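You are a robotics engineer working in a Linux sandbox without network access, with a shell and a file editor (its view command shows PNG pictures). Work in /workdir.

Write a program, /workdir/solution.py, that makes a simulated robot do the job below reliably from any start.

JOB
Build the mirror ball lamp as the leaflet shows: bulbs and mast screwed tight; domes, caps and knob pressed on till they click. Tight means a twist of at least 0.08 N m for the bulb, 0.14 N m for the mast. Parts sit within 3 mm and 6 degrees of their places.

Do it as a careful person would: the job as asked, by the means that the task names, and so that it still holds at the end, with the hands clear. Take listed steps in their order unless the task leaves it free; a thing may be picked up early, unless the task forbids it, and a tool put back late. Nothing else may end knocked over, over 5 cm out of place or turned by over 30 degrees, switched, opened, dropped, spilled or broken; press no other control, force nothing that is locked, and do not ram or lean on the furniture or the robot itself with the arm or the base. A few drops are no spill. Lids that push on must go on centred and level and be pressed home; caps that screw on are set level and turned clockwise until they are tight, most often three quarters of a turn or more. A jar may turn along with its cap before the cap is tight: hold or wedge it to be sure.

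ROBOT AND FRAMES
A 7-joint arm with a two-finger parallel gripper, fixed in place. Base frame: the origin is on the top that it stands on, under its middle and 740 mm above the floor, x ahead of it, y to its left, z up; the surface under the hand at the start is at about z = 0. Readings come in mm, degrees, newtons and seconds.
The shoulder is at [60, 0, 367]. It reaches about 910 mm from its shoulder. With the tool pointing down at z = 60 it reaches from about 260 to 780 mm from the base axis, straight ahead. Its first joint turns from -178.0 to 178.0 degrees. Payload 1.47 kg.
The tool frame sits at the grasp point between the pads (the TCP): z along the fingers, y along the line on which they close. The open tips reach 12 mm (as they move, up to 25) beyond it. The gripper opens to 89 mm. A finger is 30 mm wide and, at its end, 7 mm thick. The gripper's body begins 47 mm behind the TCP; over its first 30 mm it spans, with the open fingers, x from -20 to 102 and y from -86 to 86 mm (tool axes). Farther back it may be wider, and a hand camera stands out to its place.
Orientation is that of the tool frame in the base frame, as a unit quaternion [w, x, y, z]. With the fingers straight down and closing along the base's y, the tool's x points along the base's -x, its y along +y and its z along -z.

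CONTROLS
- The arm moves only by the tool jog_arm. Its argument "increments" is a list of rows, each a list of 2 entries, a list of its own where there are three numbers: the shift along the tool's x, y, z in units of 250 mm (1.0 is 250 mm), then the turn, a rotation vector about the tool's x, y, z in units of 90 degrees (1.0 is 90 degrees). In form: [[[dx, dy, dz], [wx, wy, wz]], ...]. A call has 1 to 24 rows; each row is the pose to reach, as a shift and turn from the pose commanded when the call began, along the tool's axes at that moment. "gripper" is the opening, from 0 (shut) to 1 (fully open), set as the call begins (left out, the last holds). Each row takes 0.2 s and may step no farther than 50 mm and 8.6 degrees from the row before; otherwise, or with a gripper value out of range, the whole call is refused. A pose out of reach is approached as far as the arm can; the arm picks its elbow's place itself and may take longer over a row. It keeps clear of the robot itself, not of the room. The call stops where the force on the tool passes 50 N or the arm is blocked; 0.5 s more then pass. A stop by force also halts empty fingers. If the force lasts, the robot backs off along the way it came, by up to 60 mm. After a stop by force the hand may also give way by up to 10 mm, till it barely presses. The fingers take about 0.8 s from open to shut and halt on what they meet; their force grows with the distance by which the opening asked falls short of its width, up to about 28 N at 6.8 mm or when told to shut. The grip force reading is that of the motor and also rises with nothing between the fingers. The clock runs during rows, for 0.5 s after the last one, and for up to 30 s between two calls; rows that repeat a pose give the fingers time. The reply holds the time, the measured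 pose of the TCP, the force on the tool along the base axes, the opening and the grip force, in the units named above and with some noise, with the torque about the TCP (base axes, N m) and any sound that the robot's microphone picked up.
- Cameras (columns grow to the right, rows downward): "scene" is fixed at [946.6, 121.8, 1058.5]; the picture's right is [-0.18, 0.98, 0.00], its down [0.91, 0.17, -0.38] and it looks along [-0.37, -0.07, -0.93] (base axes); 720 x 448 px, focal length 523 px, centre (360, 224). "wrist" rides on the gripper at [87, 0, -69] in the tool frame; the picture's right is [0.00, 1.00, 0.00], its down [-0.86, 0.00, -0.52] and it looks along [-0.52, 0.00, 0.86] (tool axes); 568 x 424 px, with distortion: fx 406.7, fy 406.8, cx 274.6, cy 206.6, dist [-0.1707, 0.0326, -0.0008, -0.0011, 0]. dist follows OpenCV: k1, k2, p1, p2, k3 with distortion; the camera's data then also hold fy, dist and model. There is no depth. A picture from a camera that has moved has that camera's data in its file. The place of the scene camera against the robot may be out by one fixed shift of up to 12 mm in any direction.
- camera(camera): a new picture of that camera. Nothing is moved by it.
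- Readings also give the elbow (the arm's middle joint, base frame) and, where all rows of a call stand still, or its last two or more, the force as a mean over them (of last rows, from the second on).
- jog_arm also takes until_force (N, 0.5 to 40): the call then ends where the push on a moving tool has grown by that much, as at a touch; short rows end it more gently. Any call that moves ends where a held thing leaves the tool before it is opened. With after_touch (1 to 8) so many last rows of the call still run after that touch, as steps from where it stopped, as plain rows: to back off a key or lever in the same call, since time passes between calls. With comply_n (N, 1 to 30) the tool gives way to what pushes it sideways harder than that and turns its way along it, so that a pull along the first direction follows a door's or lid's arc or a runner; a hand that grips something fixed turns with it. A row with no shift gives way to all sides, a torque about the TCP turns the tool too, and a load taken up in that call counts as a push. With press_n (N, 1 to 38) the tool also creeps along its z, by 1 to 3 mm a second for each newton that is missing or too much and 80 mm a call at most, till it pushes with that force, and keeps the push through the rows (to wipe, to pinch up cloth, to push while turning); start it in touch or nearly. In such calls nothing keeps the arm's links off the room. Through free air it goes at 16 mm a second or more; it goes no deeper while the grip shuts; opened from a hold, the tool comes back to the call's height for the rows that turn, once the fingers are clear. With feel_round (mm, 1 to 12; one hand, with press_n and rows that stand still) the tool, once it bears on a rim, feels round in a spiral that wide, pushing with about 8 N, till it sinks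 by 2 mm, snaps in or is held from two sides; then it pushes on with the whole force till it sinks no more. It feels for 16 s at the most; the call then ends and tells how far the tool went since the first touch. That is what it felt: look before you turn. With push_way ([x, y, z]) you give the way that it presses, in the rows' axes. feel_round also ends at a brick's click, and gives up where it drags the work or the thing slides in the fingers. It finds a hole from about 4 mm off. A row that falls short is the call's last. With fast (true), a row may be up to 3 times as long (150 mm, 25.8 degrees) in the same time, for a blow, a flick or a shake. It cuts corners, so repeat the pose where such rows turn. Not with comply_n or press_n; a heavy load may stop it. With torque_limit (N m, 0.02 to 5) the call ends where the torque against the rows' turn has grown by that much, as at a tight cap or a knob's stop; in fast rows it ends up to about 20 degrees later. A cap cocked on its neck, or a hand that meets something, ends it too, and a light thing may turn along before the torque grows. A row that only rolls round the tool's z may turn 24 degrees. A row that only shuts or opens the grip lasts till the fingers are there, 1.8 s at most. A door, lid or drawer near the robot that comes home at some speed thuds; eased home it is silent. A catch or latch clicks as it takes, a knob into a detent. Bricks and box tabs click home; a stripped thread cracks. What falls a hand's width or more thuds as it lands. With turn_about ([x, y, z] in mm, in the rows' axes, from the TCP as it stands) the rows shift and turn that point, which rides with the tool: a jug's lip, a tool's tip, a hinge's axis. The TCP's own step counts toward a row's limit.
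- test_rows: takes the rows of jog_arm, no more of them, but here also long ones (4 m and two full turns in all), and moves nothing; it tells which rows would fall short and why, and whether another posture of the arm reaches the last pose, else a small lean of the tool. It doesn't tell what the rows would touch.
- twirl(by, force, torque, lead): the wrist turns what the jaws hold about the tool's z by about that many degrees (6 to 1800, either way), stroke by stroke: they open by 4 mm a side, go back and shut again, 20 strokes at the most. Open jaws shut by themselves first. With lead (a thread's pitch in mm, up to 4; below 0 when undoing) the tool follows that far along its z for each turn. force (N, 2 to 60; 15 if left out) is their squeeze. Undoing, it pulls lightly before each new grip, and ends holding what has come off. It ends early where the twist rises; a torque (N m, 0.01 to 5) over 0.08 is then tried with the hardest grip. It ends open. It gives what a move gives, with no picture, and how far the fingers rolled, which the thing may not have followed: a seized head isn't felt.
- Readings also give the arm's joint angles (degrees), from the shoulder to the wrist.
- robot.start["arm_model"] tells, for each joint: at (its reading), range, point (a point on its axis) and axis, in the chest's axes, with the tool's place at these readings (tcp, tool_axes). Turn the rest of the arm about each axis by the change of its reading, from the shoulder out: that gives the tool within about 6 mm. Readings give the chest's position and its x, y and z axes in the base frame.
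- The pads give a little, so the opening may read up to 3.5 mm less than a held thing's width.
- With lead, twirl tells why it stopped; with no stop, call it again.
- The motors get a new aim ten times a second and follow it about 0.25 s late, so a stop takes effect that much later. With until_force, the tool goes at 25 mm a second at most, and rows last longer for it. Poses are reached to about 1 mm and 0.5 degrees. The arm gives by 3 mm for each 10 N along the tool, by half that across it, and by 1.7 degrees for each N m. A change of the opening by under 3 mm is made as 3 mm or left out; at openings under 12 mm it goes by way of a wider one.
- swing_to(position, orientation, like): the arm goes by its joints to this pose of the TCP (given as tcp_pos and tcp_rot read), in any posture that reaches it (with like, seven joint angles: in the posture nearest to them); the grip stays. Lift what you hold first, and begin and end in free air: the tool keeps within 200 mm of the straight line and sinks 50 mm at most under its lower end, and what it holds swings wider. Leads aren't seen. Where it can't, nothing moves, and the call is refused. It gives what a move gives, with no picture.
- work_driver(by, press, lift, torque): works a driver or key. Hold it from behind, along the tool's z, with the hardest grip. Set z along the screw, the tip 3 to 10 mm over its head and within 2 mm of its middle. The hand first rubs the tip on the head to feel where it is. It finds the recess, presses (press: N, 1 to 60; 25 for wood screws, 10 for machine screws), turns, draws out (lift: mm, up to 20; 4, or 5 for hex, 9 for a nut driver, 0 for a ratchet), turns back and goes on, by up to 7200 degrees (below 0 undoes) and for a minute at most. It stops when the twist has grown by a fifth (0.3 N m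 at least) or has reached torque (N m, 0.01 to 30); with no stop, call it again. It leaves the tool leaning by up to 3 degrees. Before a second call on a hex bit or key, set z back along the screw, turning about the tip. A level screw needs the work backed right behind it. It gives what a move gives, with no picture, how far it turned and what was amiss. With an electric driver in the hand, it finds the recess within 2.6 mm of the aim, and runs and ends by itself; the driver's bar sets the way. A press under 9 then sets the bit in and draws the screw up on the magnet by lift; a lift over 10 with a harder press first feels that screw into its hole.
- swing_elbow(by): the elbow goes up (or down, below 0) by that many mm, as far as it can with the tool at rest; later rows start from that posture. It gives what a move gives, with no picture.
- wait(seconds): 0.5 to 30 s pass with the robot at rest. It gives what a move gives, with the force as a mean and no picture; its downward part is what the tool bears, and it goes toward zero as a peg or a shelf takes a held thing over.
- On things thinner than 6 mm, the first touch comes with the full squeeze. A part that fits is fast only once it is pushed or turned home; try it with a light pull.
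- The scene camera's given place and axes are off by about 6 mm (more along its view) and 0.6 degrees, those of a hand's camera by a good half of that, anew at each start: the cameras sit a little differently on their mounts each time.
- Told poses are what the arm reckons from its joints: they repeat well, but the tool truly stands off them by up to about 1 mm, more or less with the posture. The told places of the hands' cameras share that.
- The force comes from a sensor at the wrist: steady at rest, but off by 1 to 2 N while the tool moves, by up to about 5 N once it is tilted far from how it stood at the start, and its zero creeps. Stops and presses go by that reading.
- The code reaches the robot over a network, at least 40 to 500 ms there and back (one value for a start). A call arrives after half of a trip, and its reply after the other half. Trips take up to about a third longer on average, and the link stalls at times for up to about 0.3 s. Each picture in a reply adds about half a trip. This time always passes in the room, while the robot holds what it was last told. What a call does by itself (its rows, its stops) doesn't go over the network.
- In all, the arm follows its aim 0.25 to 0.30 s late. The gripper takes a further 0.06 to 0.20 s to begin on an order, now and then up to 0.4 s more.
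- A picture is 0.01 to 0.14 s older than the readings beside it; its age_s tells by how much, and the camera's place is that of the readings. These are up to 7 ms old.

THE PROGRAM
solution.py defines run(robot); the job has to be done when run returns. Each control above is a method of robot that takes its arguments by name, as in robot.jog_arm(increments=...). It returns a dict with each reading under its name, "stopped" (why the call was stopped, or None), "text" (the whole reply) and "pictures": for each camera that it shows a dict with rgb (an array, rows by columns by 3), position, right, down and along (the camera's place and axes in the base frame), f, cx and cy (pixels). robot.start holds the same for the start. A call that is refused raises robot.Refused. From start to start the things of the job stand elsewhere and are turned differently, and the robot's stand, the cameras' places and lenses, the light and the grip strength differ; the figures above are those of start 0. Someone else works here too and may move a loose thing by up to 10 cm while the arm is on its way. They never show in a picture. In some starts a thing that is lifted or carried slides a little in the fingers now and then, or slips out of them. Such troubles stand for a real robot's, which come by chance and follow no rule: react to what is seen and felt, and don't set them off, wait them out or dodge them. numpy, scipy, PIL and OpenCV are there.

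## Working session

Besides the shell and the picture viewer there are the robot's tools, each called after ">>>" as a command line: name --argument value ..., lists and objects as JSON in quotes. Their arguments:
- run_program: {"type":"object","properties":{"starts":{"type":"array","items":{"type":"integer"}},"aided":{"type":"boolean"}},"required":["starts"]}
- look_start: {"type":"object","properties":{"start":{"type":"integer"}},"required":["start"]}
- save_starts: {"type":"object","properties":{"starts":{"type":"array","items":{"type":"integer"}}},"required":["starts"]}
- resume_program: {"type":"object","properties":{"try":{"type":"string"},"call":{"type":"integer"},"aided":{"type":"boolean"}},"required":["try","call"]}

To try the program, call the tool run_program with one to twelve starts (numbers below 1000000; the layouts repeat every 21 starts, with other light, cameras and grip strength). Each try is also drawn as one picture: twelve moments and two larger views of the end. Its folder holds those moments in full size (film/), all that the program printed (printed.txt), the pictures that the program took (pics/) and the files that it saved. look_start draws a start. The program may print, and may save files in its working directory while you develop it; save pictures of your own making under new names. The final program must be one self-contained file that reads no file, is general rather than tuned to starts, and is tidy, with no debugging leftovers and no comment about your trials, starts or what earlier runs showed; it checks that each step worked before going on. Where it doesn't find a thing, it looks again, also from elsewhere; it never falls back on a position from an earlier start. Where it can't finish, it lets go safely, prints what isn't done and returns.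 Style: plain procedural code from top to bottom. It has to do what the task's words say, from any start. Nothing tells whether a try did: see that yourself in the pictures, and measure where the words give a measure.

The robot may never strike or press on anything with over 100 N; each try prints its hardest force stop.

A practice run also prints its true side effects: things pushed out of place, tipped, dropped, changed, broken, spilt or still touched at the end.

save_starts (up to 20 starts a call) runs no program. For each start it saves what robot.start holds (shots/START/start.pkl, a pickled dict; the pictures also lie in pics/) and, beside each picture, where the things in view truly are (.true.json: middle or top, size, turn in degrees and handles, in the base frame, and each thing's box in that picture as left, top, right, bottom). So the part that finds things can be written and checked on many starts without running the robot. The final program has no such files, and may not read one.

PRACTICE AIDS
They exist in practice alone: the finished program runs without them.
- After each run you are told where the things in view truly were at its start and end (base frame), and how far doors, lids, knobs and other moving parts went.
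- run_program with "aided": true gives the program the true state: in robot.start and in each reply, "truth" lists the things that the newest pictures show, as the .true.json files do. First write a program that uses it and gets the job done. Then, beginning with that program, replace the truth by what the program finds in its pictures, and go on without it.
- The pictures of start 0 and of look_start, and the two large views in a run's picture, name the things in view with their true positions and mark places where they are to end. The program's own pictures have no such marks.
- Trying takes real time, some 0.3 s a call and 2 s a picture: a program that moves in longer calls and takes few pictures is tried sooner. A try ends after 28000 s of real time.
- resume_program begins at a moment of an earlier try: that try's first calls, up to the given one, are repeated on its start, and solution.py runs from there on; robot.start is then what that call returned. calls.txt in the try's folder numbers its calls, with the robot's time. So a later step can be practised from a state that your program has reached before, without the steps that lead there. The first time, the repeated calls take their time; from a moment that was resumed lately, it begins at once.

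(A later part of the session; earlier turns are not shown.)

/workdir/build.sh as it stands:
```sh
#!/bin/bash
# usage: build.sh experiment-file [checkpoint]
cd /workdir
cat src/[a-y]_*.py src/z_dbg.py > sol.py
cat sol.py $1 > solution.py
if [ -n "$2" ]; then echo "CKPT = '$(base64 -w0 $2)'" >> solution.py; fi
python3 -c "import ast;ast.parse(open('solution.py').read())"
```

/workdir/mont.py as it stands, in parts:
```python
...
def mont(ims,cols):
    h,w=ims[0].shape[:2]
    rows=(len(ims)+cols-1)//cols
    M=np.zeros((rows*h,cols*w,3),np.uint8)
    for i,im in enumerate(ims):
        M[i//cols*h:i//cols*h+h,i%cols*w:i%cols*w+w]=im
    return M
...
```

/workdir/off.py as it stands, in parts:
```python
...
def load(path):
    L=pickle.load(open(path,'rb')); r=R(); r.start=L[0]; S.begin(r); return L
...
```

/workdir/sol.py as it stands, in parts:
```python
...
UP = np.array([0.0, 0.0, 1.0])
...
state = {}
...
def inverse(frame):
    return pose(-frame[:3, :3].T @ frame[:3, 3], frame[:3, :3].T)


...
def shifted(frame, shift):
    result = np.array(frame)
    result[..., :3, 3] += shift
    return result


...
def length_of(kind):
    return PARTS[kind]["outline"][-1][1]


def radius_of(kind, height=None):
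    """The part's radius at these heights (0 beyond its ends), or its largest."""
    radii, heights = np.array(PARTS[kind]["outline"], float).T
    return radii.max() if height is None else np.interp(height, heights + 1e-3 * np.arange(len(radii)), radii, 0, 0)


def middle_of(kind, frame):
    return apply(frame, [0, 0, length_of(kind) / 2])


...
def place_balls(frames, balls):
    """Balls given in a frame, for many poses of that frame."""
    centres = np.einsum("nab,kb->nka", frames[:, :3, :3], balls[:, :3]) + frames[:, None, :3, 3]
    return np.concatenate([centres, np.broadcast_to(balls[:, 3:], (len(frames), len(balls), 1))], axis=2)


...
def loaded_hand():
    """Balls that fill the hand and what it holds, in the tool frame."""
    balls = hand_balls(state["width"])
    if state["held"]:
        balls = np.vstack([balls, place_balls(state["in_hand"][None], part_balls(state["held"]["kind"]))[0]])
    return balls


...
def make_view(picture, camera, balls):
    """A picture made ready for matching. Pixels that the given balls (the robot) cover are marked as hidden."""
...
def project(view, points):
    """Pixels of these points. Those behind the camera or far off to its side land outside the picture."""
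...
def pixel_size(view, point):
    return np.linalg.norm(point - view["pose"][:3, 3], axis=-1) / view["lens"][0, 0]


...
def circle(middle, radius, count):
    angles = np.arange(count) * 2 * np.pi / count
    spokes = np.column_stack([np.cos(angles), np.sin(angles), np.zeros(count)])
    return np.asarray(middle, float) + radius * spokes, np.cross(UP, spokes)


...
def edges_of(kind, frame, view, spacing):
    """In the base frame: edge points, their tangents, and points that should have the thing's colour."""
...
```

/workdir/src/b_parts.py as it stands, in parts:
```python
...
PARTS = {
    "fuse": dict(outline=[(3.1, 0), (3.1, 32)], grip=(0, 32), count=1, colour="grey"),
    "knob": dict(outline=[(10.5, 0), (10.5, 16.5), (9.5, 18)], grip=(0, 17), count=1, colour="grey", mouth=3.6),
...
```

```bash
cd /workdir && cat src/i_handling.py src/z_dbg.py exp.py
```

```text
# ---------------------------------------------------------------- taking and holding

def grip_width(kind):
    return 2 * radius_of(kind, np.mean(PARTS[kind]["grip"]))


def mask_before(view, point, skip):
    """The mask of the hand and of the things that stand between the camera and this point."""
    eye = view["pose"][:3, 3]
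    nearer = [thing for thing in obstacles(skip)
              if np.linalg.norm(apply(thing["pose"], bounds_of(thing["kind"])[0]) - eye) < np.linalg.norm(point - eye)]
    return view["hidden"] | silhouettes(view, nearer)


def refit_lamp(view):
    """Fits the lamp anew to this picture. Tells whether it is seen about where it was."""
    lamp = state["lamp"]["pose"]
    hidden = view["hidden"] | silhouettes(view, [thing for thing in obstacles() if thing["kind"] in PARTS])
    fitted = fit_pose([view], "lamp", lamp, [3, 3, 1, 0.15, 0.15, 1], pose(apply(lamp, UP * PLATE_TOP)), 10, [hidden])
    edges, _, share = likeness(view, "lamp", fitted, hidden)
    dbg('lamp', (fitted - lamp)[:3, 3], 'edges', edges, 'share', share)  # DBG
    if edges > 0.5 and share > 0.08:
        set_lamp(fitted)
    return edges > 0.5 and share > 0.08


def refit(view, thing):
    """Fits a loose part anew to this picture. Tells whether it is seen about where it was."""
    kind = thing["kind"]
    if thing.get("racked", kind == "fuse"):
        rack = state["rack"]["pose"]
        hidden = mask_before(view, rack[:3, 3], [state["rack"], thing])
        state["rack"]["pose"] = fit_pose([view], "rack", rack, [3, 3, 0.7, 0.1, 0.1, 1], pose(rack[:3, 3]), 7, [hidden])
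        place_fuse()
        dbg('rack', (state["rack"]["pose"] - rack)[:3, 3], np.array(likeness(view, "rack", state["rack"]["pose"], hidden)))  # DBG
        return likeness(view, "rack", state["rack"]["pose"], hidden)[0] > 0.4
    hidden = mask_before(view, middle_of(kind, thing["pose"]), [thing])
    frame, score = fit_resting([view], [hidden], kind, thing["pose"])
    dbg('refit', kind, middle_of(kind, frame) - middle_of(kind, thing["pose"]), 'turn', angle_between(frame[:3, 2], thing["pose"][:3, 2]), 'score', score)  # DBG
    if score > 0.35:
        thing["pose"] = frame
    return score > 0.35


def refit_held(view):
    """Measures how the held part sits between the fingers. Tells whether it is seen there."""
    kind, before = state["held"]["kind"], state["in_hand"]
    pivot = view["tool"] @ pose(apply(before, UP * np.mean(PARTS[kind]["grip"])))
    wide = radius_of(kind) > state["width"] / 2 + 4
    hidden = cover(view, place_balls(view["tool"][None], hand_balls(state["width"]))[0]) & wide
    frame = fit_pose([view], kind, view["tool"] @ before, [3, 0.5, 3, 0.7, 5, 0.7], pivot, 12, [hidden])
    edges, colour, share = likeness(view, kind, frame, hidden)
    state["in_hand"] = inverse(view["tool"]) @ frame
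    dbg('held', kind, 'foot', (state["in_hand"] - before)[:3, 3], 'turn', turn_vector(state["in_hand"][:3, :3] @ before[:3, :3].T), np.array([edges, colour, share]))  # DBG
    return edges > 0.3


def take(robot, thing, grasp, opening, joints):
    """Takes the part in this grasp and lifts it."""
    kind = thing["kind"]
    set_opening(robot, opening)
    travel(robot, joints)
    before = thing["pose"]
    DBG['tag'] = 'pre ' + kind  # DBG
    if not refit(take_view(robot), thing):
        raise Trouble(f"the {kind} is not where it was")
    if np.abs(thing["pose"] @ grasp - before @ grasp)[:3, 3].max() > 8:
        raise Trouble(f"the {kind} lies otherwise than it seemed")
    target = thing["pose"] @ grasp
    settle(robot, shifted(target, -30 * target[:3, 2]), 0.5)
    reply = jog(robot, target, step=5, until_force=6)
    if reply["stopped"]:
        raise Trouble(f"the fingers met something on their way to the {kind}")
    set_opening(robot, 0)
    dbg('grip', kind, state["width"], 'expected', grip_width(kind), 'F', state["force"])  # DBG
    state.update(held=thing, in_hand=inverse(state["tool"]) @ thing["pose"])
    state["in_hand"][1, 3] -= apply(state["in_hand"], UP * np.mean(PARTS[kind]["grip"]))[1]
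    thing.update(racked=False, seat=None)
    jog(robot, shifted(state["tool"], UP * 60), step=20)
    DBG['tag'] = 'held ' + kind  # DBG
    refit_held(take_view(robot))


def aim(place):
    """The tool's pose that stands the held part at this place, with the least turn from how the tool is now."""
    part = state["tool"] @ state["in_hand"]
    return pose(place[:3, 3], swing_onto(part[:3, 2], place[:3, 2]) @ part[:3, :3]) @ inverse(state["in_hand"])


def carry(robot, places, lift):
    """Carries the held part to so far above the easiest of these places, and gives that place."""
    joints, costs = rate_places(state["held"], inverse(state["in_hand"]), places, lift)
    costs += np.abs(joints[:, 1] - state["joints"]).max(axis=1) / 400
    if not np.isfinite(costs.min()):
        raise Trouble(f"no way to set the {state['held']['kind']} down")
    travel(robot, joints[costs.argmin(), 1])
    return places[costs.argmin()]


def let_go(robot, seat=None):
    """Opens the fingers and draws back."""
    thing = state["held"]
    thing.update(pose=state["tool"] @ state["in_hand"], seat=seat)
    set_opening(robot, max(state["width"] + 11, 16))
    state["held"] = None
    jog(robot, shifted(state["tool"], -BACK * state["tool"][:3, 2]), step=15)


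import pickle, time, os, base64
DBG = dict(log=[], t0=time.time(), clock=0, verbose=False, n=0, tag='', out=None)
def dbg(*a):
    line = f"[{DBG['n']:4d}|{DBG['clock']:6.1f}] " + ' '.join(str(np.round(x, 2).tolist() if isinstance(x, (np.ndarray, float, np.floating)) else x) for x in a)
    if DBG['out'] is None: print(line, flush=True)
    else: DBG['out'].write(line + '\n'); DBG['out'].flush()
def dbg_reply(reply):
    DBG['clock'] = reply['clock']
    extra = {k: v for k, v in reply.items() if k not in ('text', 'clock', 'tcp_pos', 'tcp_rot', 'ft_force', 'ft_torque', 'width', 'grasp_force', 'joint angles', 'elbow', "joints allow a turn about the tool's z of", 'chest position', 'chest axes', 'truth', 'pictures', 'arm_model', 'mean force') and v is not None}
    if extra or DBG['verbose']:
        dbg('   .', reply['tcp_pos'], 'F', reply['ft_force'], 'T', reply['ft_torque'], 'w', reply['width'], 'g', reply['grasp_force'], extra or '')
def dbg_picture(picture):
    if DBG['out'] is None: return
    e = dict(pic={k: v for k, v in picture.items() if k != 'rgb'}, png=cv2.imencode('.png', picture['rgb'])[1], tool=state['tool'], width=state['width'], joints=state['joints'], tag=DBG['tag'], n=DBG['n'], state=dbg_state())
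    with open('views.pkl', 'ab') as f: pickle.dump(e, f)
def dbg_state():
    return {k: v for k, v in state.items() if k != 'empty_view'}
def dbg_checkpoint(name):
    if DBG['out'] is None: return
    dbg('checkpoint', name)
    pickle.dump((DBG['n'], dbg_state()), open(f"ckpt_{DBG['n']}.pkl", 'wb'))
class Counting:
    def __init__(self, robot):
        self.robot, self.start, self.Refused = robot, robot.start, robot.Refused
        DBG['out'] = open('dbg.txt', 'w')
    def __getattr__(self, name):
        def call(**k):
            DBG['n'] += 1
            r = getattr(self.robot, name)(**k)
            if 'truth' in r: DBG['truth'] = r['truth']
            DBG['text'] = r.get('text')
            return r
        return call
def dbg_restore(robot):
    if 'CKPT' not in globals(): return False
    DBG['n'], saved = pickle.loads(base64.b64decode(CKPT))
    state.update(saved)
    state['empty_view'] = None
    return True
def thing_of(kind, i=0):
    return [t for t in state['things'] if t['kind'] == kind and t['seat'] is None][i]
def foot():
    return apply(inverse(state['lamp']['pose']), (state['tool'] @ state['in_hand'])[:3, 3])
def probe(robot, kind, spot, entry, seat, steepest, press, feel=True, thing=None, slant_cost=1.0):
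    thing = thing or thing_of(kind)
    lift = entry - seat + 30
    P = lambda z: state['lamp']['pose'] @ pose([*spot, z])
    plan = plan_grasp(thing, steepest, upright_poses([P(seat)]), lift, slant_cost)
    dbg('=====', kind, DBG.get('plan'))
    take(robot, thing, *plan)
    carry(robot, upright_poses([P(seat)]), lift)
    DBG['tag'] = 'hover ' + kind
    v = take_view(robot); refit_lamp(v); refit_held(v)
    settle(robot, aim(P(entry + 4)))
    DBG['tag'] = 'entry ' + kind
    v = take_view(robot); refit_lamp(v); refit_held(v)
    settle(robot, aim(P(entry + 3)))
    dbg('above', foot(), state['force'])
    r = jog(robot, aim(P(seat - 3)), step=3, until_force=4)
    dbg('down', foot(), state['force'], r['stopped'])
    if press:
        way = (state['tool'][:3, :3].T @ -UP).tolist()
        o = dict(feel_round=4) if feel else {}
        r = note(robot.jog_arm(increments=[[[0, 0, 0], [0, 0, 0]]] * 8, press_n=press, push_way=way, **o))
        dbg('pressed', foot(), state['force'], r['text'][:400])
    DBG['tag'] = 'in ' + kind
    v = take_view(robot); refit_lamp(v); refit_held(v)
    dbg('in', foot())
    z = foot()[2]
    let_go(robot, pose([*spot, z]))
    set_lamp(state['lamp']['pose'])
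    DBG['tag'] = 'after ' + kind
    take_view(robot)
    dbg([ (t['name'], np.round(apply(inverse(state['lamp']['pose']), t['centre']), 1).tolist(), t['tilt'], t['foot_top_z']) for t in DBG.get('truth', []) if np.hypot(*apply(inverse(state['lamp']['pose']), t['centre'])[:2] - spot) < 30])
    dbg_checkpoint(kind)
def run(robot):
    robot = Counting(robot)
    if not dbg_restore(robot):
        begin(robot)
        explore(robot)
        dbg_checkpoint('explored')
    probe(robot, 'fuse', HOLDER, 55, 42, 40, 6, False)
    probe(robot, 'knob', SHAFT, 55, 42, 40, 25)
    probe(robot, 'fuse cap', HOLDER, 70, 41, 40, 25)
    for c in SOCKETS:
        probe(robot, 'reflector', SOCKETS[c], 64.5, 46, 40, 8, False)
```

```bash
cd /workdir; ./build.sh exp.py && echo built; cat off.py; cat tmp/v6.py | head -40; cat mont.py; cat t_plan.py
```

```text
built
"""Offline helpers: rebuild views from logs."""
import pickle,glob,json,sys,time,numpy as np,cv2
import sol as S
from mont import mont
class R: pass
def load(path):
    L=pickle.load(open(path,'rb')); r=R(); r.start=L[0]; S.begin(r); return L
def logs(n): return glob.glob(f'/workdir/runs/00[89]_start{n}/log.pkl')[0]
def view_of(e):
    S.state.update(tool=e['tool'],joints=e['joints'],width=e.get('width',88.9))
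    balls=S.place_balls(e['tool'][None],S.hand_balls(S.state['width']))[0]
    if e['tag']=='scene': return S.make_view(e['pic'],'scene',np.vstack([balls,S.arm_balls(e['joints'][None])[0]]))
    return S.make_view(e['pic'],'wrist',balls)
def truth(L):
    out=[]
    for t in L[0].get('truth',[])+[t for e in L[1:] for t in e.get('truth',[])]:
        if not any(o['name']==t['name'] and np.linalg.norm(np.subtract(o['centre'],t['centre']))<3 for o in out): out.append(t)
    return out
PAL=dict(red=(0,0,255),orange=(0,128,255),yellow=(0,255,255),green=(0,255,0),blue=(255,0,0),purple=(255,0,200),grey=(200,200,200))
def colour_picture(v,names=PAL):
    im=np.zeros(v['rgb'].shape,np.float32)
    for k in names: im+=v['colours'][k][...,None]*np.array(PAL.get(k,(255,255,255)))
    im[v['hidden']]*=0.4; im[v['hidden']]+=30
    return np.clip(im,0,255).astype(np.uint8)
def draw(v,things,scale=1,im=None,col=(0,255,0)):
    if im is None: im=cv2.resize(v['rgb'][:,:,::-1],None,fx=scale,fy=scale,interpolation=cv2.INTER_CUBIC)
    for kind,T in things:
        if T is None: continue
        for p in S.project(v,S.edges_of(kind,T,v,3 if scale<2 else 1.5)[0]):
            x,y=np.rint((p+.5)*scale-.5).astype(int)
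            if 0<=x<im.shape[1] and 0<=y<im.shape[0]: im[y,x]=col
    return im
import sys; sys.path.insert(0,'.')
from off import *
ims=[]
def crop(v,kind,T,half,out=240):
    c=S.project(v,S.middle_of(kind,T)); k=out/(2*half/S.pixel_size(v,T[:3,3]))
    M=np.array([[k,0,out/2-k*c[0]],[0,k,out/2-k*c[1]]]); im=cv2.warpAffine(v['rgb'][:,:,::-1].copy(),M,(out,out),flags=cv2.INTER_CUBIC)
    for p in S.project(v,S.edges_of(kind,T,v,2)[0]): cv2.circle(im,tuple(np.rint(M@[*p,1]).astype(int).tolist()),0,(0,255,0) if 'green' not in kind else (255,255,255),-1)
    return im
if __name__=='__main__':
  for n,kinds in ((1,['blue dome','yellow dome','green dome','mast','ball']),(4,['red dome','yellow dome','blue dome','mast','ball']),(12,['green dome','mast','bulb'])):
    L=load(logs(n)); out,S.state['camera_mount'],_=pickle.load(open(f'tmp/big{n}.pkl','rb'))
    V=[view_of(e) for e in L[1:] if e['tag']!='scene']; known=pickle.load(open(f'tmp/det{n}.pkl','rb'))
    for t in known:
        if t['kind'] in kinds:
            vs=sorted(V,key=lambda v:-S.likeness(v,t['kind'],t['pose'])[2])[:2]
            ims+=[crop(v,t['kind'],t['pose'],S.length_of(t['kind'])*.5+20) for v in vs]
  cv2.imwrite('tmp/o.png',mont(ims,8))
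import pickle,cv2,numpy as np,sys
def mont(ims,cols):
    h,w=ims[0].shape[:2]
    rows=(len(ims)+cols-1)//cols
    M=np.zeros((rows*h,cols*w,3),np.uint8)
    for i,im in enumerate(ims):
        M[i//cols*h:i//cols*h+h,i%cols*w:i%cols*w+w]=im
    return M
if __name__=='__main__':
  for g in range(3):
    ims=[]
    for s in range(g*6,g*6+6):
        im=pickle.load(open(f'shots/{s}/start.pkl','rb'))['pictures']['scene']['rgb'][:,:,::-1].copy()
        cv2.putText(im,str(s),(5,25),0,0.8,(255,255,255),2)
        ims.append(im)
    cv2.imwrite(f'tmp/m{g}.png',mont(ims,2))
from off import *
for n in map(int,sys.argv[1:]):
    L=load(logs(n)); out,S.state['camera_mount'],S.state['table']=pickle.load(open(f'tmp/big{n}.pkl','rb')); known=pickle.load(open(f'tmp/det{n}.pkl','rb'))
    for k in known: k['seat']=None
    known.append(dict(kind='fuse',pose=S.shifted(out['rack'][0],S.UP*5),seat=None))
    S.state.update(things=known,lamp=known[0],rack=known[1],leaflet=known[2]); t0=time.time(); txt=[]
    steps=[('fuse',S.HOLDER,55,42),('knob',S.SHAFT,55,42),('fuse cap',S.HOLDER,70,41)]+[('reflector',s,64.5,46) for s in S.SOCKETS.values()]+[('bulb',s,64.5,54) for s in S.SOCKETS.values()]+[('mast',S.STUD,60,50)]+[(c+' dome',s,108,41) for c,s in S.SOCKETS.items()]+[('collar',S.STUD,208,91),('ball',S.STUD,208,104),('top cap',S.STUD,208,196)]
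    for kind,spot,entry,seat in steps:
        th=[t for t in known if t['kind']==kind and t['seat'] is None][0]; P=known[0]['pose']@S.pose([*spot,seat])
        lying=th['pose'][2,2]<.9
        plan=S.plan_grasp(th,90 if lying else 60,S.upright_poses([P]),entry-seat+30,.3 if lying else 1)
        txt.append(kind[:3]+(':%.0f/%d'%S.DBG['plan'][:2] if plan else ':NONE'+('' if S.plan_grasp(th,130) else '!!')))
        th.update(pose=P,seat=S.pose([*spot,seat]))
    print(n,' '.join(txt),'t%.0f'%(time.time()-t0),flush=True)
```

View /workdir/start0/pics/000_scene.png

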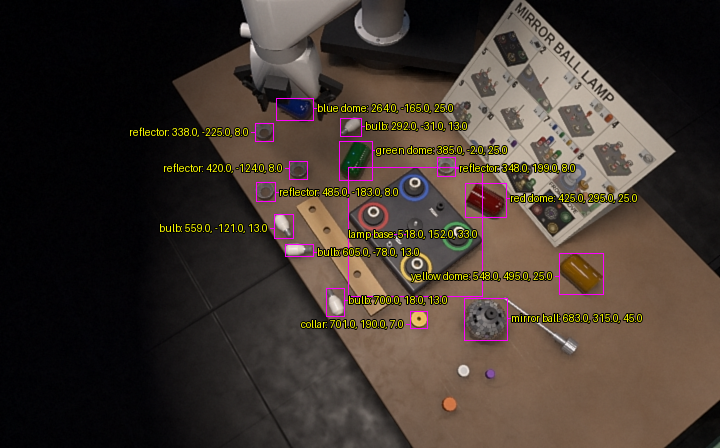

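>>> run_program --starts '[0]' --aided true

```text
start 0: the program crashed; ended at 74 s after 35 calls; force stops 0; side effects: mb fuse is still touched; picture: runs/010_start0/film.png
truly, at the start (base frame, mm): lamp base middle [518.0, 152.0, 33.0], turned 48.0 degrees; reflector middle [420.0, -124.0, 8.0], turned 40.0 degrees; reflector middle [485.0, -183.0, 8.0], turned -52.0 degrees; reflector middle [348.0, 199.0, 8.0], turned 41.0 degrees; reflector middle [338.0, -225.0, 8.0], turned -22.0 degrees; fuse middle [679.0, 96.0, 21.0], turned 45.0 degrees; collar middle [701.0, 190.0, 7.0], turned 160.0 degrees; mirror ball middle [683.0, 315.0, 45.0], turned 44.0 degrees; bulb middle [605.0, -78.0, 13.0], turned 2.0 degrees; red dome middle [425.0, 295.0, 25.0], turned 68.0 degrees; bulb middle [292.0, -31.0, 13.0], turned 145.0 degrees; yellow dome middle [548.0, 495.0, 25.0], turned -127.0 degrees; bulb middle [700.0, 18.0, 13.0], turned -50.0 degrees; green dome middle [385.0, -2.0, 25.0], turned -13.0 degrees; bulb middle [559.0, -121.0, 13.0], turned -57.0 degrees; blue dome middle [264.0, -165.0, 25.0], turned 68.0 degrees
truly, at the end (base frame, mm): lamp base middle [518.0, 152.0, 33.0], turned 48.0 degrees; reflector middle [420.0, -124.0, 8.0], turned 40.0 degrees; reflector middle [485.0, -183.0, 8.0], turned -52.0 degrees; reflector middle [348.0, 199.0, 8.0], turned 41.0 degrees; reflector middle [338.0, -225.0, 8.0], turned -22.0 degrees; fuse middle [678.0, 94.0, 81.0], turned 45.0 degrees; collar middle [701.0, 190.0, 7.0], turned 160.0 degrees; mirror ball middle [683.0, 315.0, 45.0], turned 44.0 degrees; bulb middle [605.0, -78.0, 13.0], turned 2.0 degrees; red dome middle [425.0, 295.0, 25.0], turned 68.0 degrees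; bulb middle [292.0, -31.0, 13.0], turned 145.0 degrees; yellow dome middle [548.0, 495.0, 25.0], turned -127.0 degrees; bulb middle [700.0, 18.0, 13.0], turned -50.0 degrees; green dome middle [385.0, -2.0, 25.0], turned -13.0 degrees; bulb middle [559.0, -121.0, 13.0], turned -57.0 degrees; blue dome middle [264.0, -165.0, 25.0], turned 68.0 degrees
Traceback (most recent call last):
  File "solution.py", line 1467, in run
    probe(robot, 'fuse', HOLDER, 55, 42, 40, 6, False)
    ~~~~~^^^^^^^^^^^^^^^^^^^^^^^^^^^^^^^^^^^^^^^^^^^^^
  File "solution.py", line 1436, in probe
    carry(robot, upright_poses([P(seat)]), lift)
    ~~~~~^^^^^^^^^^^^^^^^^^^^^^^^^^^^^^^^^^^^^^^
  File "solution.py", line 1372, in carry
    raise Trouble(f"no way to set the {state['held']['kind']} down")
<run_path>.Trouble: no way to set the fuse down
```

```bash
cd /workdir && cat runs/010_start0/dbg.txt | cut -c1-260; ls runs/010_start0 runs/010_start0/pics | head -40
cat > vw.py <<'E'
"""view saved views: vw.py run [tag-substring ...] -> tmp/o.png"""
import sys,pickle,numpy as np,cv2,glob
import sol as S
from mont import mont
def entries(run):
    p=glob.glob(f'/workdir/runs/{run}*/views.pkl')[0]; out=[]
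    with open(p,'rb') as f:
        while True:
            try: out.append(pickle.load(f))
            except EOFError: return out
def view_of(e):
    S.state.update(e['state']); pic=dict(e['pic'],rgb=cv2.imdecode(e['png'],1))
    return S.make_view(pic,'wrist',S.place_balls(S.state['tool'][None],S.loaded_hand())[0])
if __name__=='__main__':
    E=entries(sys.argv[1]); ims=[]
    for e in E:
        if any(t in e['tag'] or t==str(e['n']) for t in sys.argv[2:]):
            im=cv2.imdecode(e['png'],1)[:,:,::-1].copy(); cv2.putText(im,f"{e['n']} {e['tag']}",(5,20),0,.6,(0,255,255),2); ims.append(im)
    cv2.imwrite('tmp/o.png',mont(ims,min(3,len(ims))))
    print(len(ims))
E
python3 vw.py 010 fuse
```

```text
[  27|  44.3] assign blue dome [0.6]
[  27|  44.3] assign green dome [0.76]
[  27|  44.3] assign yellow dome [0.88]
[  27|  44.3] assign red dome [0.94]
[  27|  44.3] assign ball [0.57]
[  27|  44.3] assign fuse cap [0.85, 0.23]
[  27|  44.3] assign collar [0.89]
[  27|  44.3] assign top cap [0.92, 0.25]
[  27|  44.3] assign mast [0.62, 0.25]
[  27|  44.3] assign bulb [0.95, 0.84, 0.84, 0.83]
[  27|  44.3] assign reflector [0.88, 0.81, 0.81, 0.77, 0.24]
[  27|  44.3] assign knob [0.73, 0.29]
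[  27|  44.3] checkpoint explored
[  27|  44.3] ===== fuse (8.1, 0, np.float64(24.2))
[  30|  66.8] rack [0.67, -0.44, 0.14] [0.9, 0.71, 0.53]
[  33|  72.3] grip fuse 5.9 expected 6.2 F [-0.2, 0.1, 0.0]
[  35|  73.7] held fuse foot [0.2, -0.63, -0.9] turn [-0.25, -0.34, -0.0] [0.73, 0.01, 1.0]
runs/010_start0:
calls.txt
ckpt_27.pkl
dbg.txt
film
film.png
pics
printed.txt
solution.py
views.pkl

runs/010_start0/pics:
000_scene.json
000_scene.png
000_wrist.json
000_wrist.png
004_wrist.json
004_wrist.png
010_wrist.json
010_wrist.png
014_wrist.json
014_wrist.png
016_wrist.json
016_wrist.png
020_wrist.json
020_wrist.png
022_wrist.json
022_wrist.png
023_scene.json
023_scene.png
025_wrist.json
025_wrist.png
028_wrist.json
028_wrist.png
031_wrist.json
031_wrist.png
033_wrist.json
033_wrist.png
037_wrist.json
037_wrist.png
2
```

View /workdir/tmp/o.png

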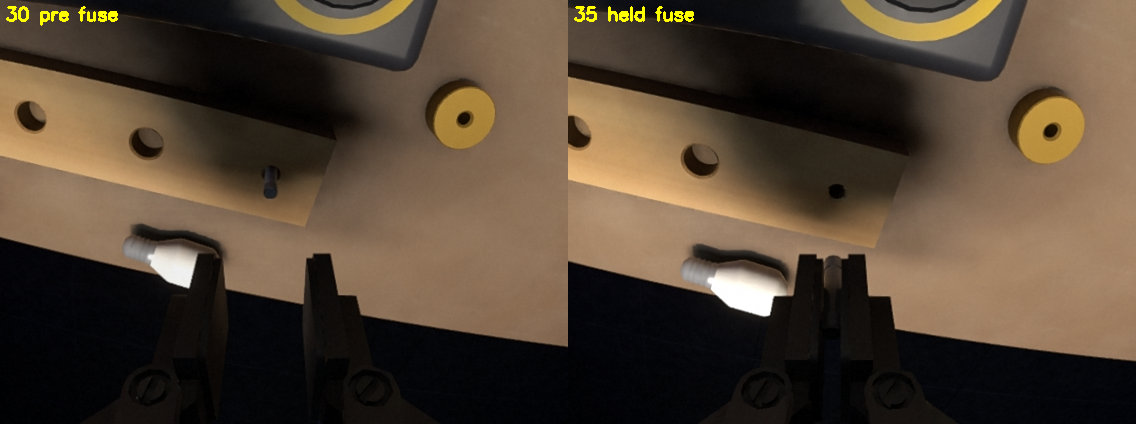

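```bash
cd /workdir && cat runs/010_start0/calls.txt | cut -c1-150 | tail -15
```

```text
21 33.7 s camera
22 37.0 s swing_to
23 37.2 s camera
24 41.9 s swing_to
25 42.1 s camera
26 44.3 s swing_to
27 44.5 s camera
28 65.4 s jog_arm
29 66.8 s swing_to
30 67.0 s camera
31 68.8 s jog_arm
32 71.0 s jog_arm
33 72.3 s jog_arm
34 73.7 s jog_arm
35 73.9 s camera
```

```bash
cd /workdir && python3 - <<'E'
import re
p='src/b_parts.py'; s=open(p).read()
s=s.replace('(3.1, 32)], grip=(0, 32)','(3.1, 32)], grip=(20, 32)')
open(p,'w').write(s)
p='src/i_handling.py'; s=open(p).read()
s=s.replace("inverse(state[\"in_hand\"]), places, lift)","inverse(state[\"in_hand\"]), shifted(places, UP * 3), lift)")
open(p,'w').write(s)
E
./build.sh exp.py runs/010_start0/ckpt_27.pkl
```

```text
(no output)
```

>>> resume_program --try "010_start0" --call 27 --aided true

```text
start 0: the program ran to its end; ended at 302 s after 184 calls; force stops 0; side effects: none; picture: runs/011_start0/film.png
truly, at the start (base frame, mm): lamp base middle [518.0, 152.0, 33.0], turned 48.0 degrees; reflector middle [420.0, -124.0, 8.0], turned 40.0 degrees; reflector middle [485.0, -183.0, 8.0], turned -52.0 degrees; reflector middle [348.0, 199.0, 8.0], turned 41.0 degrees; reflector middle [338.0, -225.0, 8.0], turned -22.0 degrees; fuse middle [679.0, 96.0, 21.0], turned 45.0 degrees; collar middle [701.0, 190.0, 7.0], turned 160.0 degrees; mirror ball middle [683.0, 315.0, 45.0], turned 44.0 degrees; bulb middle [605.0, -78.0, 13.0], turned 2.0 degrees; red dome middle [425.0, 295.0, 25.0], turned 68.0 degrees; bulb middle [292.0, -31.0, 13.0], turned 145.0 degrees; yellow dome middle [548.0, 495.0, 25.0], turned -127.0 degrees; bulb middle [700.0, 18.0, 13.0], turned -50.0 degrees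; green dome middle [385.0, -2.0, 25.0], turned -13.0 degrees; bulb middle [559.0, -121.0, 13.0], turned -57.0 degrees; blue dome middle [264.0, -165.0, 25.0], turned 68.0 degrees
truly, at the end (base frame, mm): lamp base middle [518.0, 152.0, 33.0], turned 48.0 degrees; reflector middle [512.0, 63.0, 56.0], turned 42.0 degrees; reflector middle [523.0, 241.0, 56.0], turned -48.0 degrees; reflector middle [430.0, 136.0, 56.0], turned 44.0 degrees; reflector middle [606.0, 168.0, 56.0], turned -4.0 degrees; collar middle [701.0, 190.0, 7.0], turned 160.0 degrees; mirror ball middle [683.0, 315.0, 45.0], turned 44.0 degrees; bulb middle [605.0, -78.0, 13.0], turned 2.0 degrees; red dome middle [425.0, 295.0, 25.0], turned 68.0 degrees; bulb middle [292.0, -31.0, 13.0], turned 145.0 degrees; yellow dome middle [548.0, 495.0, 25.0], turned -127.0 degrees; bulb middle [700.0, 18.0, 13.0], turned -50.0 degrees; green dome middle [385.0, -2.0, 25.0], turned -13.0 degrees; bulb middle [559.0, -121.0, 13.0], turned -57.0 degrees; blue dome middle [264.0, -165.0, 25.0], turned 68.0 degrees; fuse cap middle [467.0, 197.0, 62.0], turned 101.0 degrees
```

```bash
cd /workdir && cat runs/011_start0/dbg.txt | cut -c1-420; python3 vw.py 011 "held knob" "entry" "after fuse" 
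```

```text
[  27|   0.0] ===== fuse (2.7, 0, np.float64(24.2))
[  30|  53.5] rack [1.73, -0.4, 0.24] [0.89, 0.73, 0.54]
[  36|  62.0] grip fuse 5.9 expected 6.2 F [-0.1, 0.1, 0.3]
[  38|  63.6] held fuse foot [0.48, -0.56, 0.22] turn [-0.04, -1.18, -0.0] [0.66, 0.05, 1.0]
[  41|  67.5] lamp [0.23, -0.14, 0.08] edges 0.89 share 0.76
[  41|  67.5] held fuse foot [0.28, -0.07, -0.29] turn [-0.25, -0.1, -0.01] [0.77, 0.6, 1.0]
[  46|  72.0] lamp [0.19, -0.13, -0.1] edges 0.85 share 0.67
[  46|  72.0] held fuse foot [0.03, 0.09, 0.41] turn [-0.23, 0.93, -0.0] [0.73, 0.58, 1.0]
[  50|  76.2] above [0.26, 68.35, 58.22] [-0.2, -0.3, -0.5]
[  51|  77.7]    . [467.7, 198.2, 96.9] F [-0.2, 0.1, -0.1] T [-0.01, -0.03, 0.0] w 5.9 g 27.1 {'stopped': "stopped in row 4: the force on the tool changed by as much as was asked; the commanded pose now lies on the row's line, as far along as the tool got", 'stopped in row 4': "the force on the tool changed by as much as was asked; the commanded pose now lies on the row's line, as far along as the tool got"}
[  51|  77.7] down [0.38, 67.92, 53.82] [-0.2, 0.1, -0.1] stopped in row 4: the force on the tool changed by as much as was asked; the commanded pose now lies on the row's line, as far along as the tool got
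[  52|  80.1] pressed [0.3, 67.71, 39.52] [-2.7, -1.3, 7.3] clock: 80.1
tcp_pos: [467.8, 198.0, 82.6]
tcp_rot: [-0.005, 0.103, 0.995, -0.004]
ft_force: [-2.7, -1.3, 7.3]
mean force: [-0.84, -0.38, 2.42]
ft_torque: [-0.03, 0.07, 0.0]
width: 5.9
grasp_force: 27.2
joint angles: [25.6, 24.7, 0.3, 131.2, -0.5, 24.9, -141.9]
elbow: [212.9, 74.0, 610.9]
joints allow a turn about the tool's z of: [360.0, -80.0]
chest position: [-0.0, -0.0, 367.0]
chest axes: [[1.0
[  53|  80.1] lamp [-0.06, -0.19, 0.08] edges 0.81 share 0.57
[  53|  80.1] held fuse foot [0.19, -0.1, 0.0] turn [0.05, 0.47, 0.0] [0.43, 0.03, 1.0]
[  53|  80.1] in [0.3, 67.92, 39.41]
[  56|  84.2] [('fuse', [0.3, 67.7, 56.4], 0, [40.0, 72.0])]
[  56|  84.2] checkpoint fuse
[  56|  84.2] ===== knob (5.0, 20, np.float64(39.0))
[  60|  93.5] refit knob [-0.72, 0.01, 0.09] turn 0.01 score 0.91
[  64| 101.1] grip knob 20.9 expected 21.0 F [0.0, 0.2, 0.3]
[  66| 102.8] held knob foot [2.2, -0.31, 0.26] turn [0.02, 3.48, 0.01] [0.8, 0.72, 1.0]
[  69| 106.9] lamp [-0.44, 0.09, -0.0] edges 0.98 share 0.42
[  69| 106.9] held knob foot [0.53, 0.1, -0.34] turn [0.07, 1.12, 0.02] [0.79, 0.76, 1.0]
[  74| 111.5] lamp [0.06, 0.22, -0.11] edges 0.99 share 0.31
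[  74| 111.5] held knob foot [0.37, 0.1, -0.54] turn [0.12, -0.65, 0.03] [0.86, 0.82, 1.0]
[  77| 114.8] above [-0.07, -68.18, 57.9] [-0.2, -0.2, -0.2]
[  78| 116.1]    . [559.4, 103.5, 86.9] F [-0.4, 0.2, -0.2] T [-0.01, -0.06, 0.0] w 20.9 g 28.2 {'stopped': "stopped in row 2: the force on the tool changed by as much as was asked; the commanded pose now lies on the row's line, as far along as the tool got", 'stopped in row 2': "the force on the tool changed by as much as was asked; the commanded pose now lies on the row's line, as far along as the tool got"}
[  78| 116.1] down [-0.14, -68.11, 57.9] [-0.4, 0.2, -0.2] stopped in row 2: the force on the tool changed by as much as was asked; the commanded pose now lies on the row's line, as far along as the tool got
[  79| 122.8]    . [560.6, 104.8, 74.1] F [0.0, -1.3, 0.8] T [0.1, -0.13, 0.01] w 20.9 g 28.3 {'stopped': 'stopped in row 8: it sank and bears again, or is held from two sides; the commanded pose is now the measured one', 'the tool went since the first touch': [0.9, 0.9, -12.8], 'heard': 'snap', 'stopped in row 8': 'it sank and bears again, or is held from two sides; the commanded pose is now the measured one'}
[  79| 122.8] pressed [2.12, -68.85, 45.33] [0.0, -1.3, 0.8] clock: 122.8
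tcp_pos: [560.6, 104.8, 74.1]
tcp_rot: [-0.022, 0.975, 0.157, 0.153]
ft_force: [0.0, -1.3, 0.8]
mean force: [-2.34, -0.91, 7.99]
ft_torque: [0.1, -0.13, 0.01]
width: 20.9
grasp_force: 28.3
joint angles: [7.0, 30.5, 4.2, 133.3, 0.6, -1.4, -8.6]
elbow: [252.0, 28.1, 592.9]
joints allow a turn about the tool's z of: [240.0, -220.0]
the tool went since the first touch: [0.9, 0.9, -12.8]
c
[  80| 122.8] lamp [-0.3, 0.09, -0.06] edges 0.98 share 0.28
[  80| 122.8] held knob foot [0.4, 0.01, -0.7] turn [0.1, -0.58, 0.03] [0.7, 0.97, 1.0]
[  80| 122.8] in [2.42, -69.22, 46.18]
[  83| 126.3] []
[  83| 126.3] checkpoint knob
[  83| 126.3] ===== fuse cap (5.9, 40, np.float64(42.0))
[  86| 131.4] refit fuse cap [0.24, -0.87, 0.04] turn 0.06 score 0.89
[  89| 136.9] grip fuse cap 23.5 expected 24.0 F [-0.4, -0.3, 0.2]
[  91| 138.4] held fuse cap foot [-2.86, -0.1, 3.3] turn [-0.2, -1.02, -0.18] [0.93, 0.76, 1.0]
[  94| 144.6] lamp [0.8, 0.06, 0.09] edges 0.98 share 0.37
[  94| 144.6] held fuse cap foot [2.0, 0.26, -0.04] turn [-0.1, 0.4, -0.18] [0.91, 0.23, 1.0]
[  96| 146.3] lamp [-0.14, -0.06, 0.04] edges 0.97 share 0.42
[  96| 146.3] held fuse cap foot [0.06, 0.08, 0.04] turn [-0.21, 0.03, -0.28] [0.91, 0.36, 1.0]
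[ 100| 150.6] above [0.19, 68.8, 73.18] [-0.5, 0.1, -0.7]
[ 101| 153.5]    . [473.4, 192.0, 81.4] F [-0.9, 0.4, 0.8] T [-0.07, -0.02, -0.08] w 23.5 g 28.5 {'stopped': "stopped in row 11: the force on the tool changed by as much as was asked; the commanded pose now lies on the row's line, as far along as the tool got", 'stopped in row 11': "the force on the tool changed by as much as was asked; the commanded pose now lies on the row's line, as far along as the tool got"}
[ 101| 153.5] down [0.77, 68.39, 47.95] [-0.9, 0.4, 0.8] stopped in row 11: the force on the tool changed by as much as was asked; the commanded pose now lies on the row's line, as far along as the tool got
[ 102| 156.0]    . [473.1, 192.2, 80.2] F [-1.1, 0.6, 0.1] T [-0.1, -0.2, -0.08] w 23.5 g 28.1 {'stopped': 'stopped in row 8: it sank and bears again, or is held from two sides; the commanded pose is now the measured one', 'the tool went since the first touch': [-0.3, 0.4, -0.9], 'heard': 'snap', 'stopped in row 8': 'it sank and bears again, or is held from two sides; the commanded pose is now the measured one'}
[ 102| 156.0] pressed [0.85, 68.62, 46.72] [-1.1, 0.6, 0.1] clock: 156.0
tcp_pos: [473.1, 192.2, 80.2]
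tcp_rot: [-0.325, 0.332, 0.877, 0.124]
ft_force: [-1.1, 0.6, 0.1]
mean force: [-2.85, 0.53, 10.53]
ft_torque: [-0.1, -0.2, -0.08]
width: 23.5
grasp_force: 28.1
joint angles: [1.4, 40.8, 10.7, 107.5, 27.9, 62.0, -147.2]
elbow: [290.1, 15.0, 554.9]
joints allow a turn about the tool's z of: [340.0, -80.0]
the tool went since the first touch: [-0.3, 0.4, -0.
[ 103| 156.0] lamp [0.08, 0.03, 0.13] edges 0.94 share 0.44
[ 103| 156.0] held fuse cap foot [0.07, 0.15, 0.04] turn [-0.16, 0.15, -0.16] [0.89, 0.37, 1.0]
[ 103| 156.0] in [0.9, 68.77, 46.57]
[ 106| 159.7] [('fuse cap', [0.0, 67.5, 62.3], 0, [49.0, 76.0])]
[ 106| 159.7] checkpoint fuse cap
[ 106| 159.7] ===== reflector (3.6, 0, np.float64(56.8))
[ 110| 168.3] refit reflector [-0.66, -0.31, -0.02] turn 0.02 score 0.75
[ 116| 177.2] grip reflector 38.7 expected 38.8 F [-0.2, 0.5, -0.3]
[ 118| 178.8] held reflector foot [-1.11, -0.27, 0.27] turn [-0.12, 0.87, 0.0] [0.76, 0.71, 1.0]
[ 121| 182.3] lamp [-0.26, -0.21, 0.24] edges 0.87 share 0.53
[ 121| 182.3] held reflector foot [-0.73, -0.17, 1.64] turn [-0.5, 1.24, 0.02] [0.87, 0.74, 1.0]
[ 126| 186.8] lamp [0.24, -0.12, -0.29] edges 0.84 share 0.42
[ 126| 186.8] held reflector foot [-0.25, -0.03, 0.27] turn [-0.39, -0.52, 0.01] [0.81, 0.8, 1.0]
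[ 130| 191.1] above [-69.04, 54.74, 66.81] [-0.6, 0.2, -0.5]
[ 131| 193.7]    . [428.0, 136.9, 75.4] F [0.8, 0.7, -0.1] T [-0.04, -0.11, 0.03] w 38.7 g 27.6 {'stopped': "stopped in row 8: the force on the tool changed by as much as was asked; the commanded pose now lies on the row's line, as far along as the tool got", 'stopped in row 8': "the force on the tool changed by as much as was asked; the commanded pose now lies on the row's line, as far along as the tool got"}
[ 131| 193.7] down [-70.01, 54.08, 46.51] [0.8, 0.7, -0.1] stopped in row 8: the force on the tool changed by as much as was asked; the commanded pose now lies on the row's line, as far along as the tool got
[ 132| 196.0] pressed [-69.81, 54.03, 46.21] [-1.4, -0.3, 6.9] clock: 196.0
tcp_pos: [428.1, 136.9, 75.1]
tcp_rot: [0.018, 0.1, 0.995, -0.006]
ft_force: [-1.4, -0.3, 6.9]
mean force: [-1.73, -0.68, 7.54]
ft_torque: [0.0, -0.05, 0.04]
width: 38.7
grasp_force: 27.7
joint angles: [21.6, 18.4, -1.1, 145.7, -4.7, 14.4, -143.5]
elbow: [192.9, 51.1, 628.0]
joints allow a turn about the tool's z of: [360.0, -80.0]
chest position: [-0.0, -0.0, 367.0]
chest axes: [[1.0
[ 133| 196.0] lamp [0.12, 0.08, -0.22] edges 0.72 share 0.24
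[ 133| 196.0] held reflector foot [-0.13, -0.06, 0.1] turn [-0.24, 1.4, 0.01] [0.74, 0.85, 1.0]
[ 133| 196.0] in [-69.97, 53.86, 46.35]
[ 136| 200.3] [('reflector', [-70.1, 54.6, 56.6], 0, [48.0, 63.0])]
[ 136| 200.3] checkpoint reflector
[ 136| 200.3] ===== reflector (3.4, 0, np.float64(56.8))
[ 139| 205.2] refit reflector [0.53, -0.27, 0.47] turn 0.1 score 0.82
[ 144| 212.7] grip reflector 38.5 expected 38.8 F [-0.6, 0.8, -0.5]
[ 146| 214.2] held reflector foot [0.78, -0.26, 1.3] turn [0.51, 3.52, -0.03] [0.81, 0.44, 1.0]
[ 149| 218.2] lamp [-0.28, -0.17, -0.03] edges 0.82 share 0.65
[ 149| 218.2] held reflector foot [-0.64, -0.03, 0.46] turn [0.4, -0.89, -0.02] [0.83, 0.75, 1.0]
[ 152| 220.8] lamp [-0.32, 0.3, 0.08] edges 0.89 share 0.35
[ 152| 220.8] held reflector foot [-0.37, -0.07, 0.48] turn [-0.3, -1.6, 0.01] [0.83, 0.77, 1.0]
[ 156| 225.2] above [70.64, 54.89, 68.15] [-0.6, 0.6, -0.4]
[ 157| 228.0]    . [523.1, 240.6, 76.1] F [-0.6, 0.5, 0.2] T [-0.06, -0.03, 0.02] w 38.5 g 27.7 {'stopped': "stopped in row 9: the force on the tool changed by as much as was asked; the commanded pose now lies on the row's line, as far along as the tool got", 'stopped in row 9': "the force on the tool changed by as much as was asked; the commanded pose now lies on the row's line, as far along as the tool got"}
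[ 157| 228.0] down [70.16, 54.6, 46.35] [-0.6, 0.5, 0.2] stopped in row 9: the force on the tool changed by as much as was asked; the commanded pose now lies on the row's line, as far along as the tool got
[ 158| 230.4] pressed [70.23, 54.58, 46.35] [-2.3, -0.9, 7.3] clock: 230.4
tcp_pos: [523.2, 240.6, 76.1]
tcp_rot: [0.008, 0.688, 0.726, -0.008]
ft_force: [-2.3, -0.9, 7.3]
mean force: [-2.28, -0.91, 7.33]
ft_torque: [-0.08, 0.07, 0.02]
width: 38.5
grasp_force: 27.7
joint angles: [27.0, 34.3, 0.7, 115.4, -3.2, 31.0, -62.8]
elbow: [245.0, 95.0, 579.9]
joints allow a turn about the tool's z of: [280.0, -150.0]
chest position: [-0.0, -0.0, 367.0]
chest axes: [[1
[ 159| 230.4] lamp [-0.26, 0.04, 0.29] edges 0.86 share 0.25
[ 159| 230.4] held reflector foot [-0.08, 0.15, -0.02] turn [0.47, 1.04, -0.02] [0.72, 0.42, 1.0]
[ 159| 230.4] in [70.4, 54.18, 46.14]
[ 162| 234.6] [('reflector', [70.7, 54.5, 56.2], 0, [48.0, 63.0])]
[ 162| 234.6] checkpoint reflector
[ 162| 234.6] ===== reflector (3.5, 0, np.float64(56.8))
[ 165| 240.3] refit reflector [0.24, -0.64, 0.34] turn 0.1 score 0.82
[ 168| 246.6] grip reflector 38.5 expected 38.8 F [-0.7, 0.7, -0.4]
[ 170| 248.0] held reflector foot [1.1, -0.2, -0.06] turn [-0.21, 1.99, 0.01] [0.79, 0.32, 1.0]
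[ 173| 251.7] lamp [0.25, 0.52, -0.12] edges 0.9 share 0.56
[ 173| 251.7] held reflector foot [-1.07, -0.07, 2.15] turn [-0.07, -0.39, 0.0] [0.87, 0.32, 1.0]
[ 178| 256.3] lamp [0.11, -0.08, -0.02] edges 0.86 share 0.42
[ 178| 256.3] held reflector foot [-0.29, -0.02, 0.16] turn [0.1, -0.38, -0.0] [0.83, 0.37, 1.0]
[ 179| 257.8] above [70.13, -54.97, 67.15] [-0.5, 0.6, -0.7]
[ 180| 260.5]    . [605.4, 167.8, 76.5] F [-0.2, 0.8, 0.0] T [-0.12, -0.09, 0.02] w 38.5 g 27.6 {'stopped': "stopped in row 9: the force on the tool changed by as much as was asked; the commanded pose now lies on the row's line, as far along as the tool got", 'stopped in row 9': "the force on the tool changed by as much as was asked; the commanded pose now lies on the row's line, as far along as the tool got"}
[ 180| 260.5] down [70.11, -54.64, 46.54] [-0.2, 0.8, 0.0] stopped in row 9: the force on the tool changed by as much as was asked; the commanded pose now lies on the row's line, as far along as the tool got
[ 181| 262.9] pressed [70.97, -55.02, 46.54] [-2.7, -0.1, 7.0] clock: 262.9
tcp_pos: [606.2, 168.2, 76.5]
tcp_rot: [-0.001, 0.995, -0.099, -0.007]
ft_force: [-2.7, -0.1, 7.0]
mean force: [-2.84, -0.04, 7.38]
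ft_torque: [-0.17, -0.05, 0.01]
width: 38.5
grasp_force: 27.8
joint angles: [16.9, 41.2, 0.2, 102.3, 0.4, 37.3, 28.1]
elbow: [282.0, 68.1, 552.9]
joints allow a turn about the tool's z of: [180.0, -240.0]
chest position: [-0.0, -0.0, 367.0]
chest axes: [[
[ 182| 262.9] lamp [-0.25, -0.1, -0.09] edges 0.78 share 0.26
[ 182| 262.9] held reflector foot [1.16, 0.06, -1.14] turn [-0.18, 2.82, 0.01] [0.71, 0.17, 1.0]
[ 182| 262.9] in [71.79, -56.17, 47.73]
[ 185| 267.0] [('reflector', [71.3, -56.3, 56.5], 0, [48.0, 63.0])]
[ 185| 267.0] checkpoint reflector
[ 185| 267.0] ===== reflector (3.4, 0, np.float64(56.8))
[ 188| 271.8] refit reflector [0.42, -0.18, 0.12] turn 0.1 score 0.84
[ 191| 277.3] grip reflector 38.7 expected 38.8 F [-0.6, 0.8, -0.7]
[ 193| 279.0] held reflector foot [1.16, -0.3, 0.72] turn [0.06, 3.05, -0.0] [0.86, 0.49, 1.0]
[ 196| 283.9] lamp [0.21, -0.02, 0.02] edges 0.93 share 0.31
[ 196| 283.9] held reflector foot [0.4, 0.02, -0.73] turn [0.04, -0.45, -0.0] [0.77, 0.44, 1.0]
[ 201| 288.9] lamp [0.08, -0.19, 0.01] edges 0.96 share 0.21
[ 201| 288.9] held reflector foot [0.02, 0.07, 0.25] turn [-0.09, 0.62, 0.01] [0.79, 0.31, 1.0]
[ 205| 293.1] above [-69.95, -55.91, 66.57] [-0.6, 0.8, -1.2]
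[ 206| 295.1]    . [512.3, 63.3, 81.2] F [2.4, 1.4, -1.8] T [-0.07, -0.17, 0.03] w 38.7 g 27.7 {'stopped': "stopped in row 6: the force on the tool changed by as much as was asked; the commanded pose now lies on the row's line, as far along as the tool got", 'stopped in row 6': "the force on the tool changed by as much as was asked; the commanded pose now lies on the row's line, as far along as the tool got"}
[ 206| 295.1] down [-68.99, -55.87, 53.87] [2.4, 1.4, -1.8] stopped in row 6: the force on the tool changed by as much as was asked; the commanded pose now lies on the row's line, as far along as the tool got
[ 207| 297.5] pressed [-69.16, -55.75, 48.27] [-2.2, 0.6, 9.2] clock: 297.5
tcp_pos: [512.1, 63.2, 75.6]
tcp_rot: [-0.004, 0.994, -0.102, -0.029]
ft_force: [-2.2, 0.6, 9.2]
mean force: [-1.01, 1.01, 6.4]
ft_torque: [-0.05, -0.1, 0.03]
width: 38.7
grasp_force: 27.8
joint angles: [6.1, 27.0, 1.5, 128.1, 1.1, 28.1, 18.2]
elbow: [238.9, 20.0, 603.9]
joints allow a turn about the tool's z of: [200.0, -240.0]
chest position: [-0.1, -0.0, 367.0]
chest axes: [[1.0, 0
[ 208| 297.5] lamp [-0.23, 0.17, -0.09] edges 0.96 share 0.13
[ 208| 297.5] held reflector foot [0.1, 0.01, 0.28] turn [-0.0, 2.65, -0.0] [0.66, 0.18, 1.0]
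[ 208| 297.5] in [-69.08, -56.14, 48.08]
[ 211| 301.6] [('reflector', [-69.6, -56.1, 56.6], 0, [48.0, 63.0])]
[ 211| 301.6] checkpoint reflector
10
```

```bash
cd /workdir && cat > tmp/ih.py <<'E'
import sys; sys.path.insert(0,'.')
from vw import *
def crop(v,kind,T,half,out=380,gain=1.0,draw=True):
    c=S.project(v,S.middle_of(kind,T)); k=out/(2*half/S.pixel_size(v,T[:3,3]))
    M=np.array([[k,0,out/2-k*c[0]],[0,k,out/2-k*c[1]]]); im=cv2.warpAffine(v['rgb'][:,:,::-1].copy(),M,(out,out),flags=cv2.INTER_CUBIC)
    im=(255*(im/255.)**gain).astype(np.uint8)
    if draw:
      for p in S.project(v,S.edges_of(kind,T,v,2)[0]): cv2.circle(im,tuple(np.rint(M@[*p,1]).astype(int).tolist()),1,(0,255,0) if 'green' not in kind else (255,255,255),-1)
    return im
if __name__=='__main__':
    E=entries(sys.argv[1]); ims=[]; first=None
    for e in E:
        if e['tag'].startswith('held'): first=e['state']['in_hand']
        if str(e['n']) in sys.argv[2:]:
            v=view_of(e); kind=e['tag'].split(' ',1)[1]
            if S.state['held']: T=v['tool']@first
            else: T=min([t['pose'] for t in S.state['things'] if t['kind']==kind],key=lambda T:np.linalg.norm(T[:3,3]-S.state['tool'][:3,3]))
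            im=crop(v,kind,T,max(S.length_of(kind)/2,S.radius_of(kind))+12,gain=.6); cv2.putText(im,f"{e['n']} {e['tag']}",(5,20),0,.6,(0,255,255),2); ims.append(im)
    cv2.imwrite('tmp/o.png',mont(ims,4))
E
python3 tmp/ih.py 011 60 66 74 83 86 91 96 106 110 118 126 136
```

```text
(no output)
```

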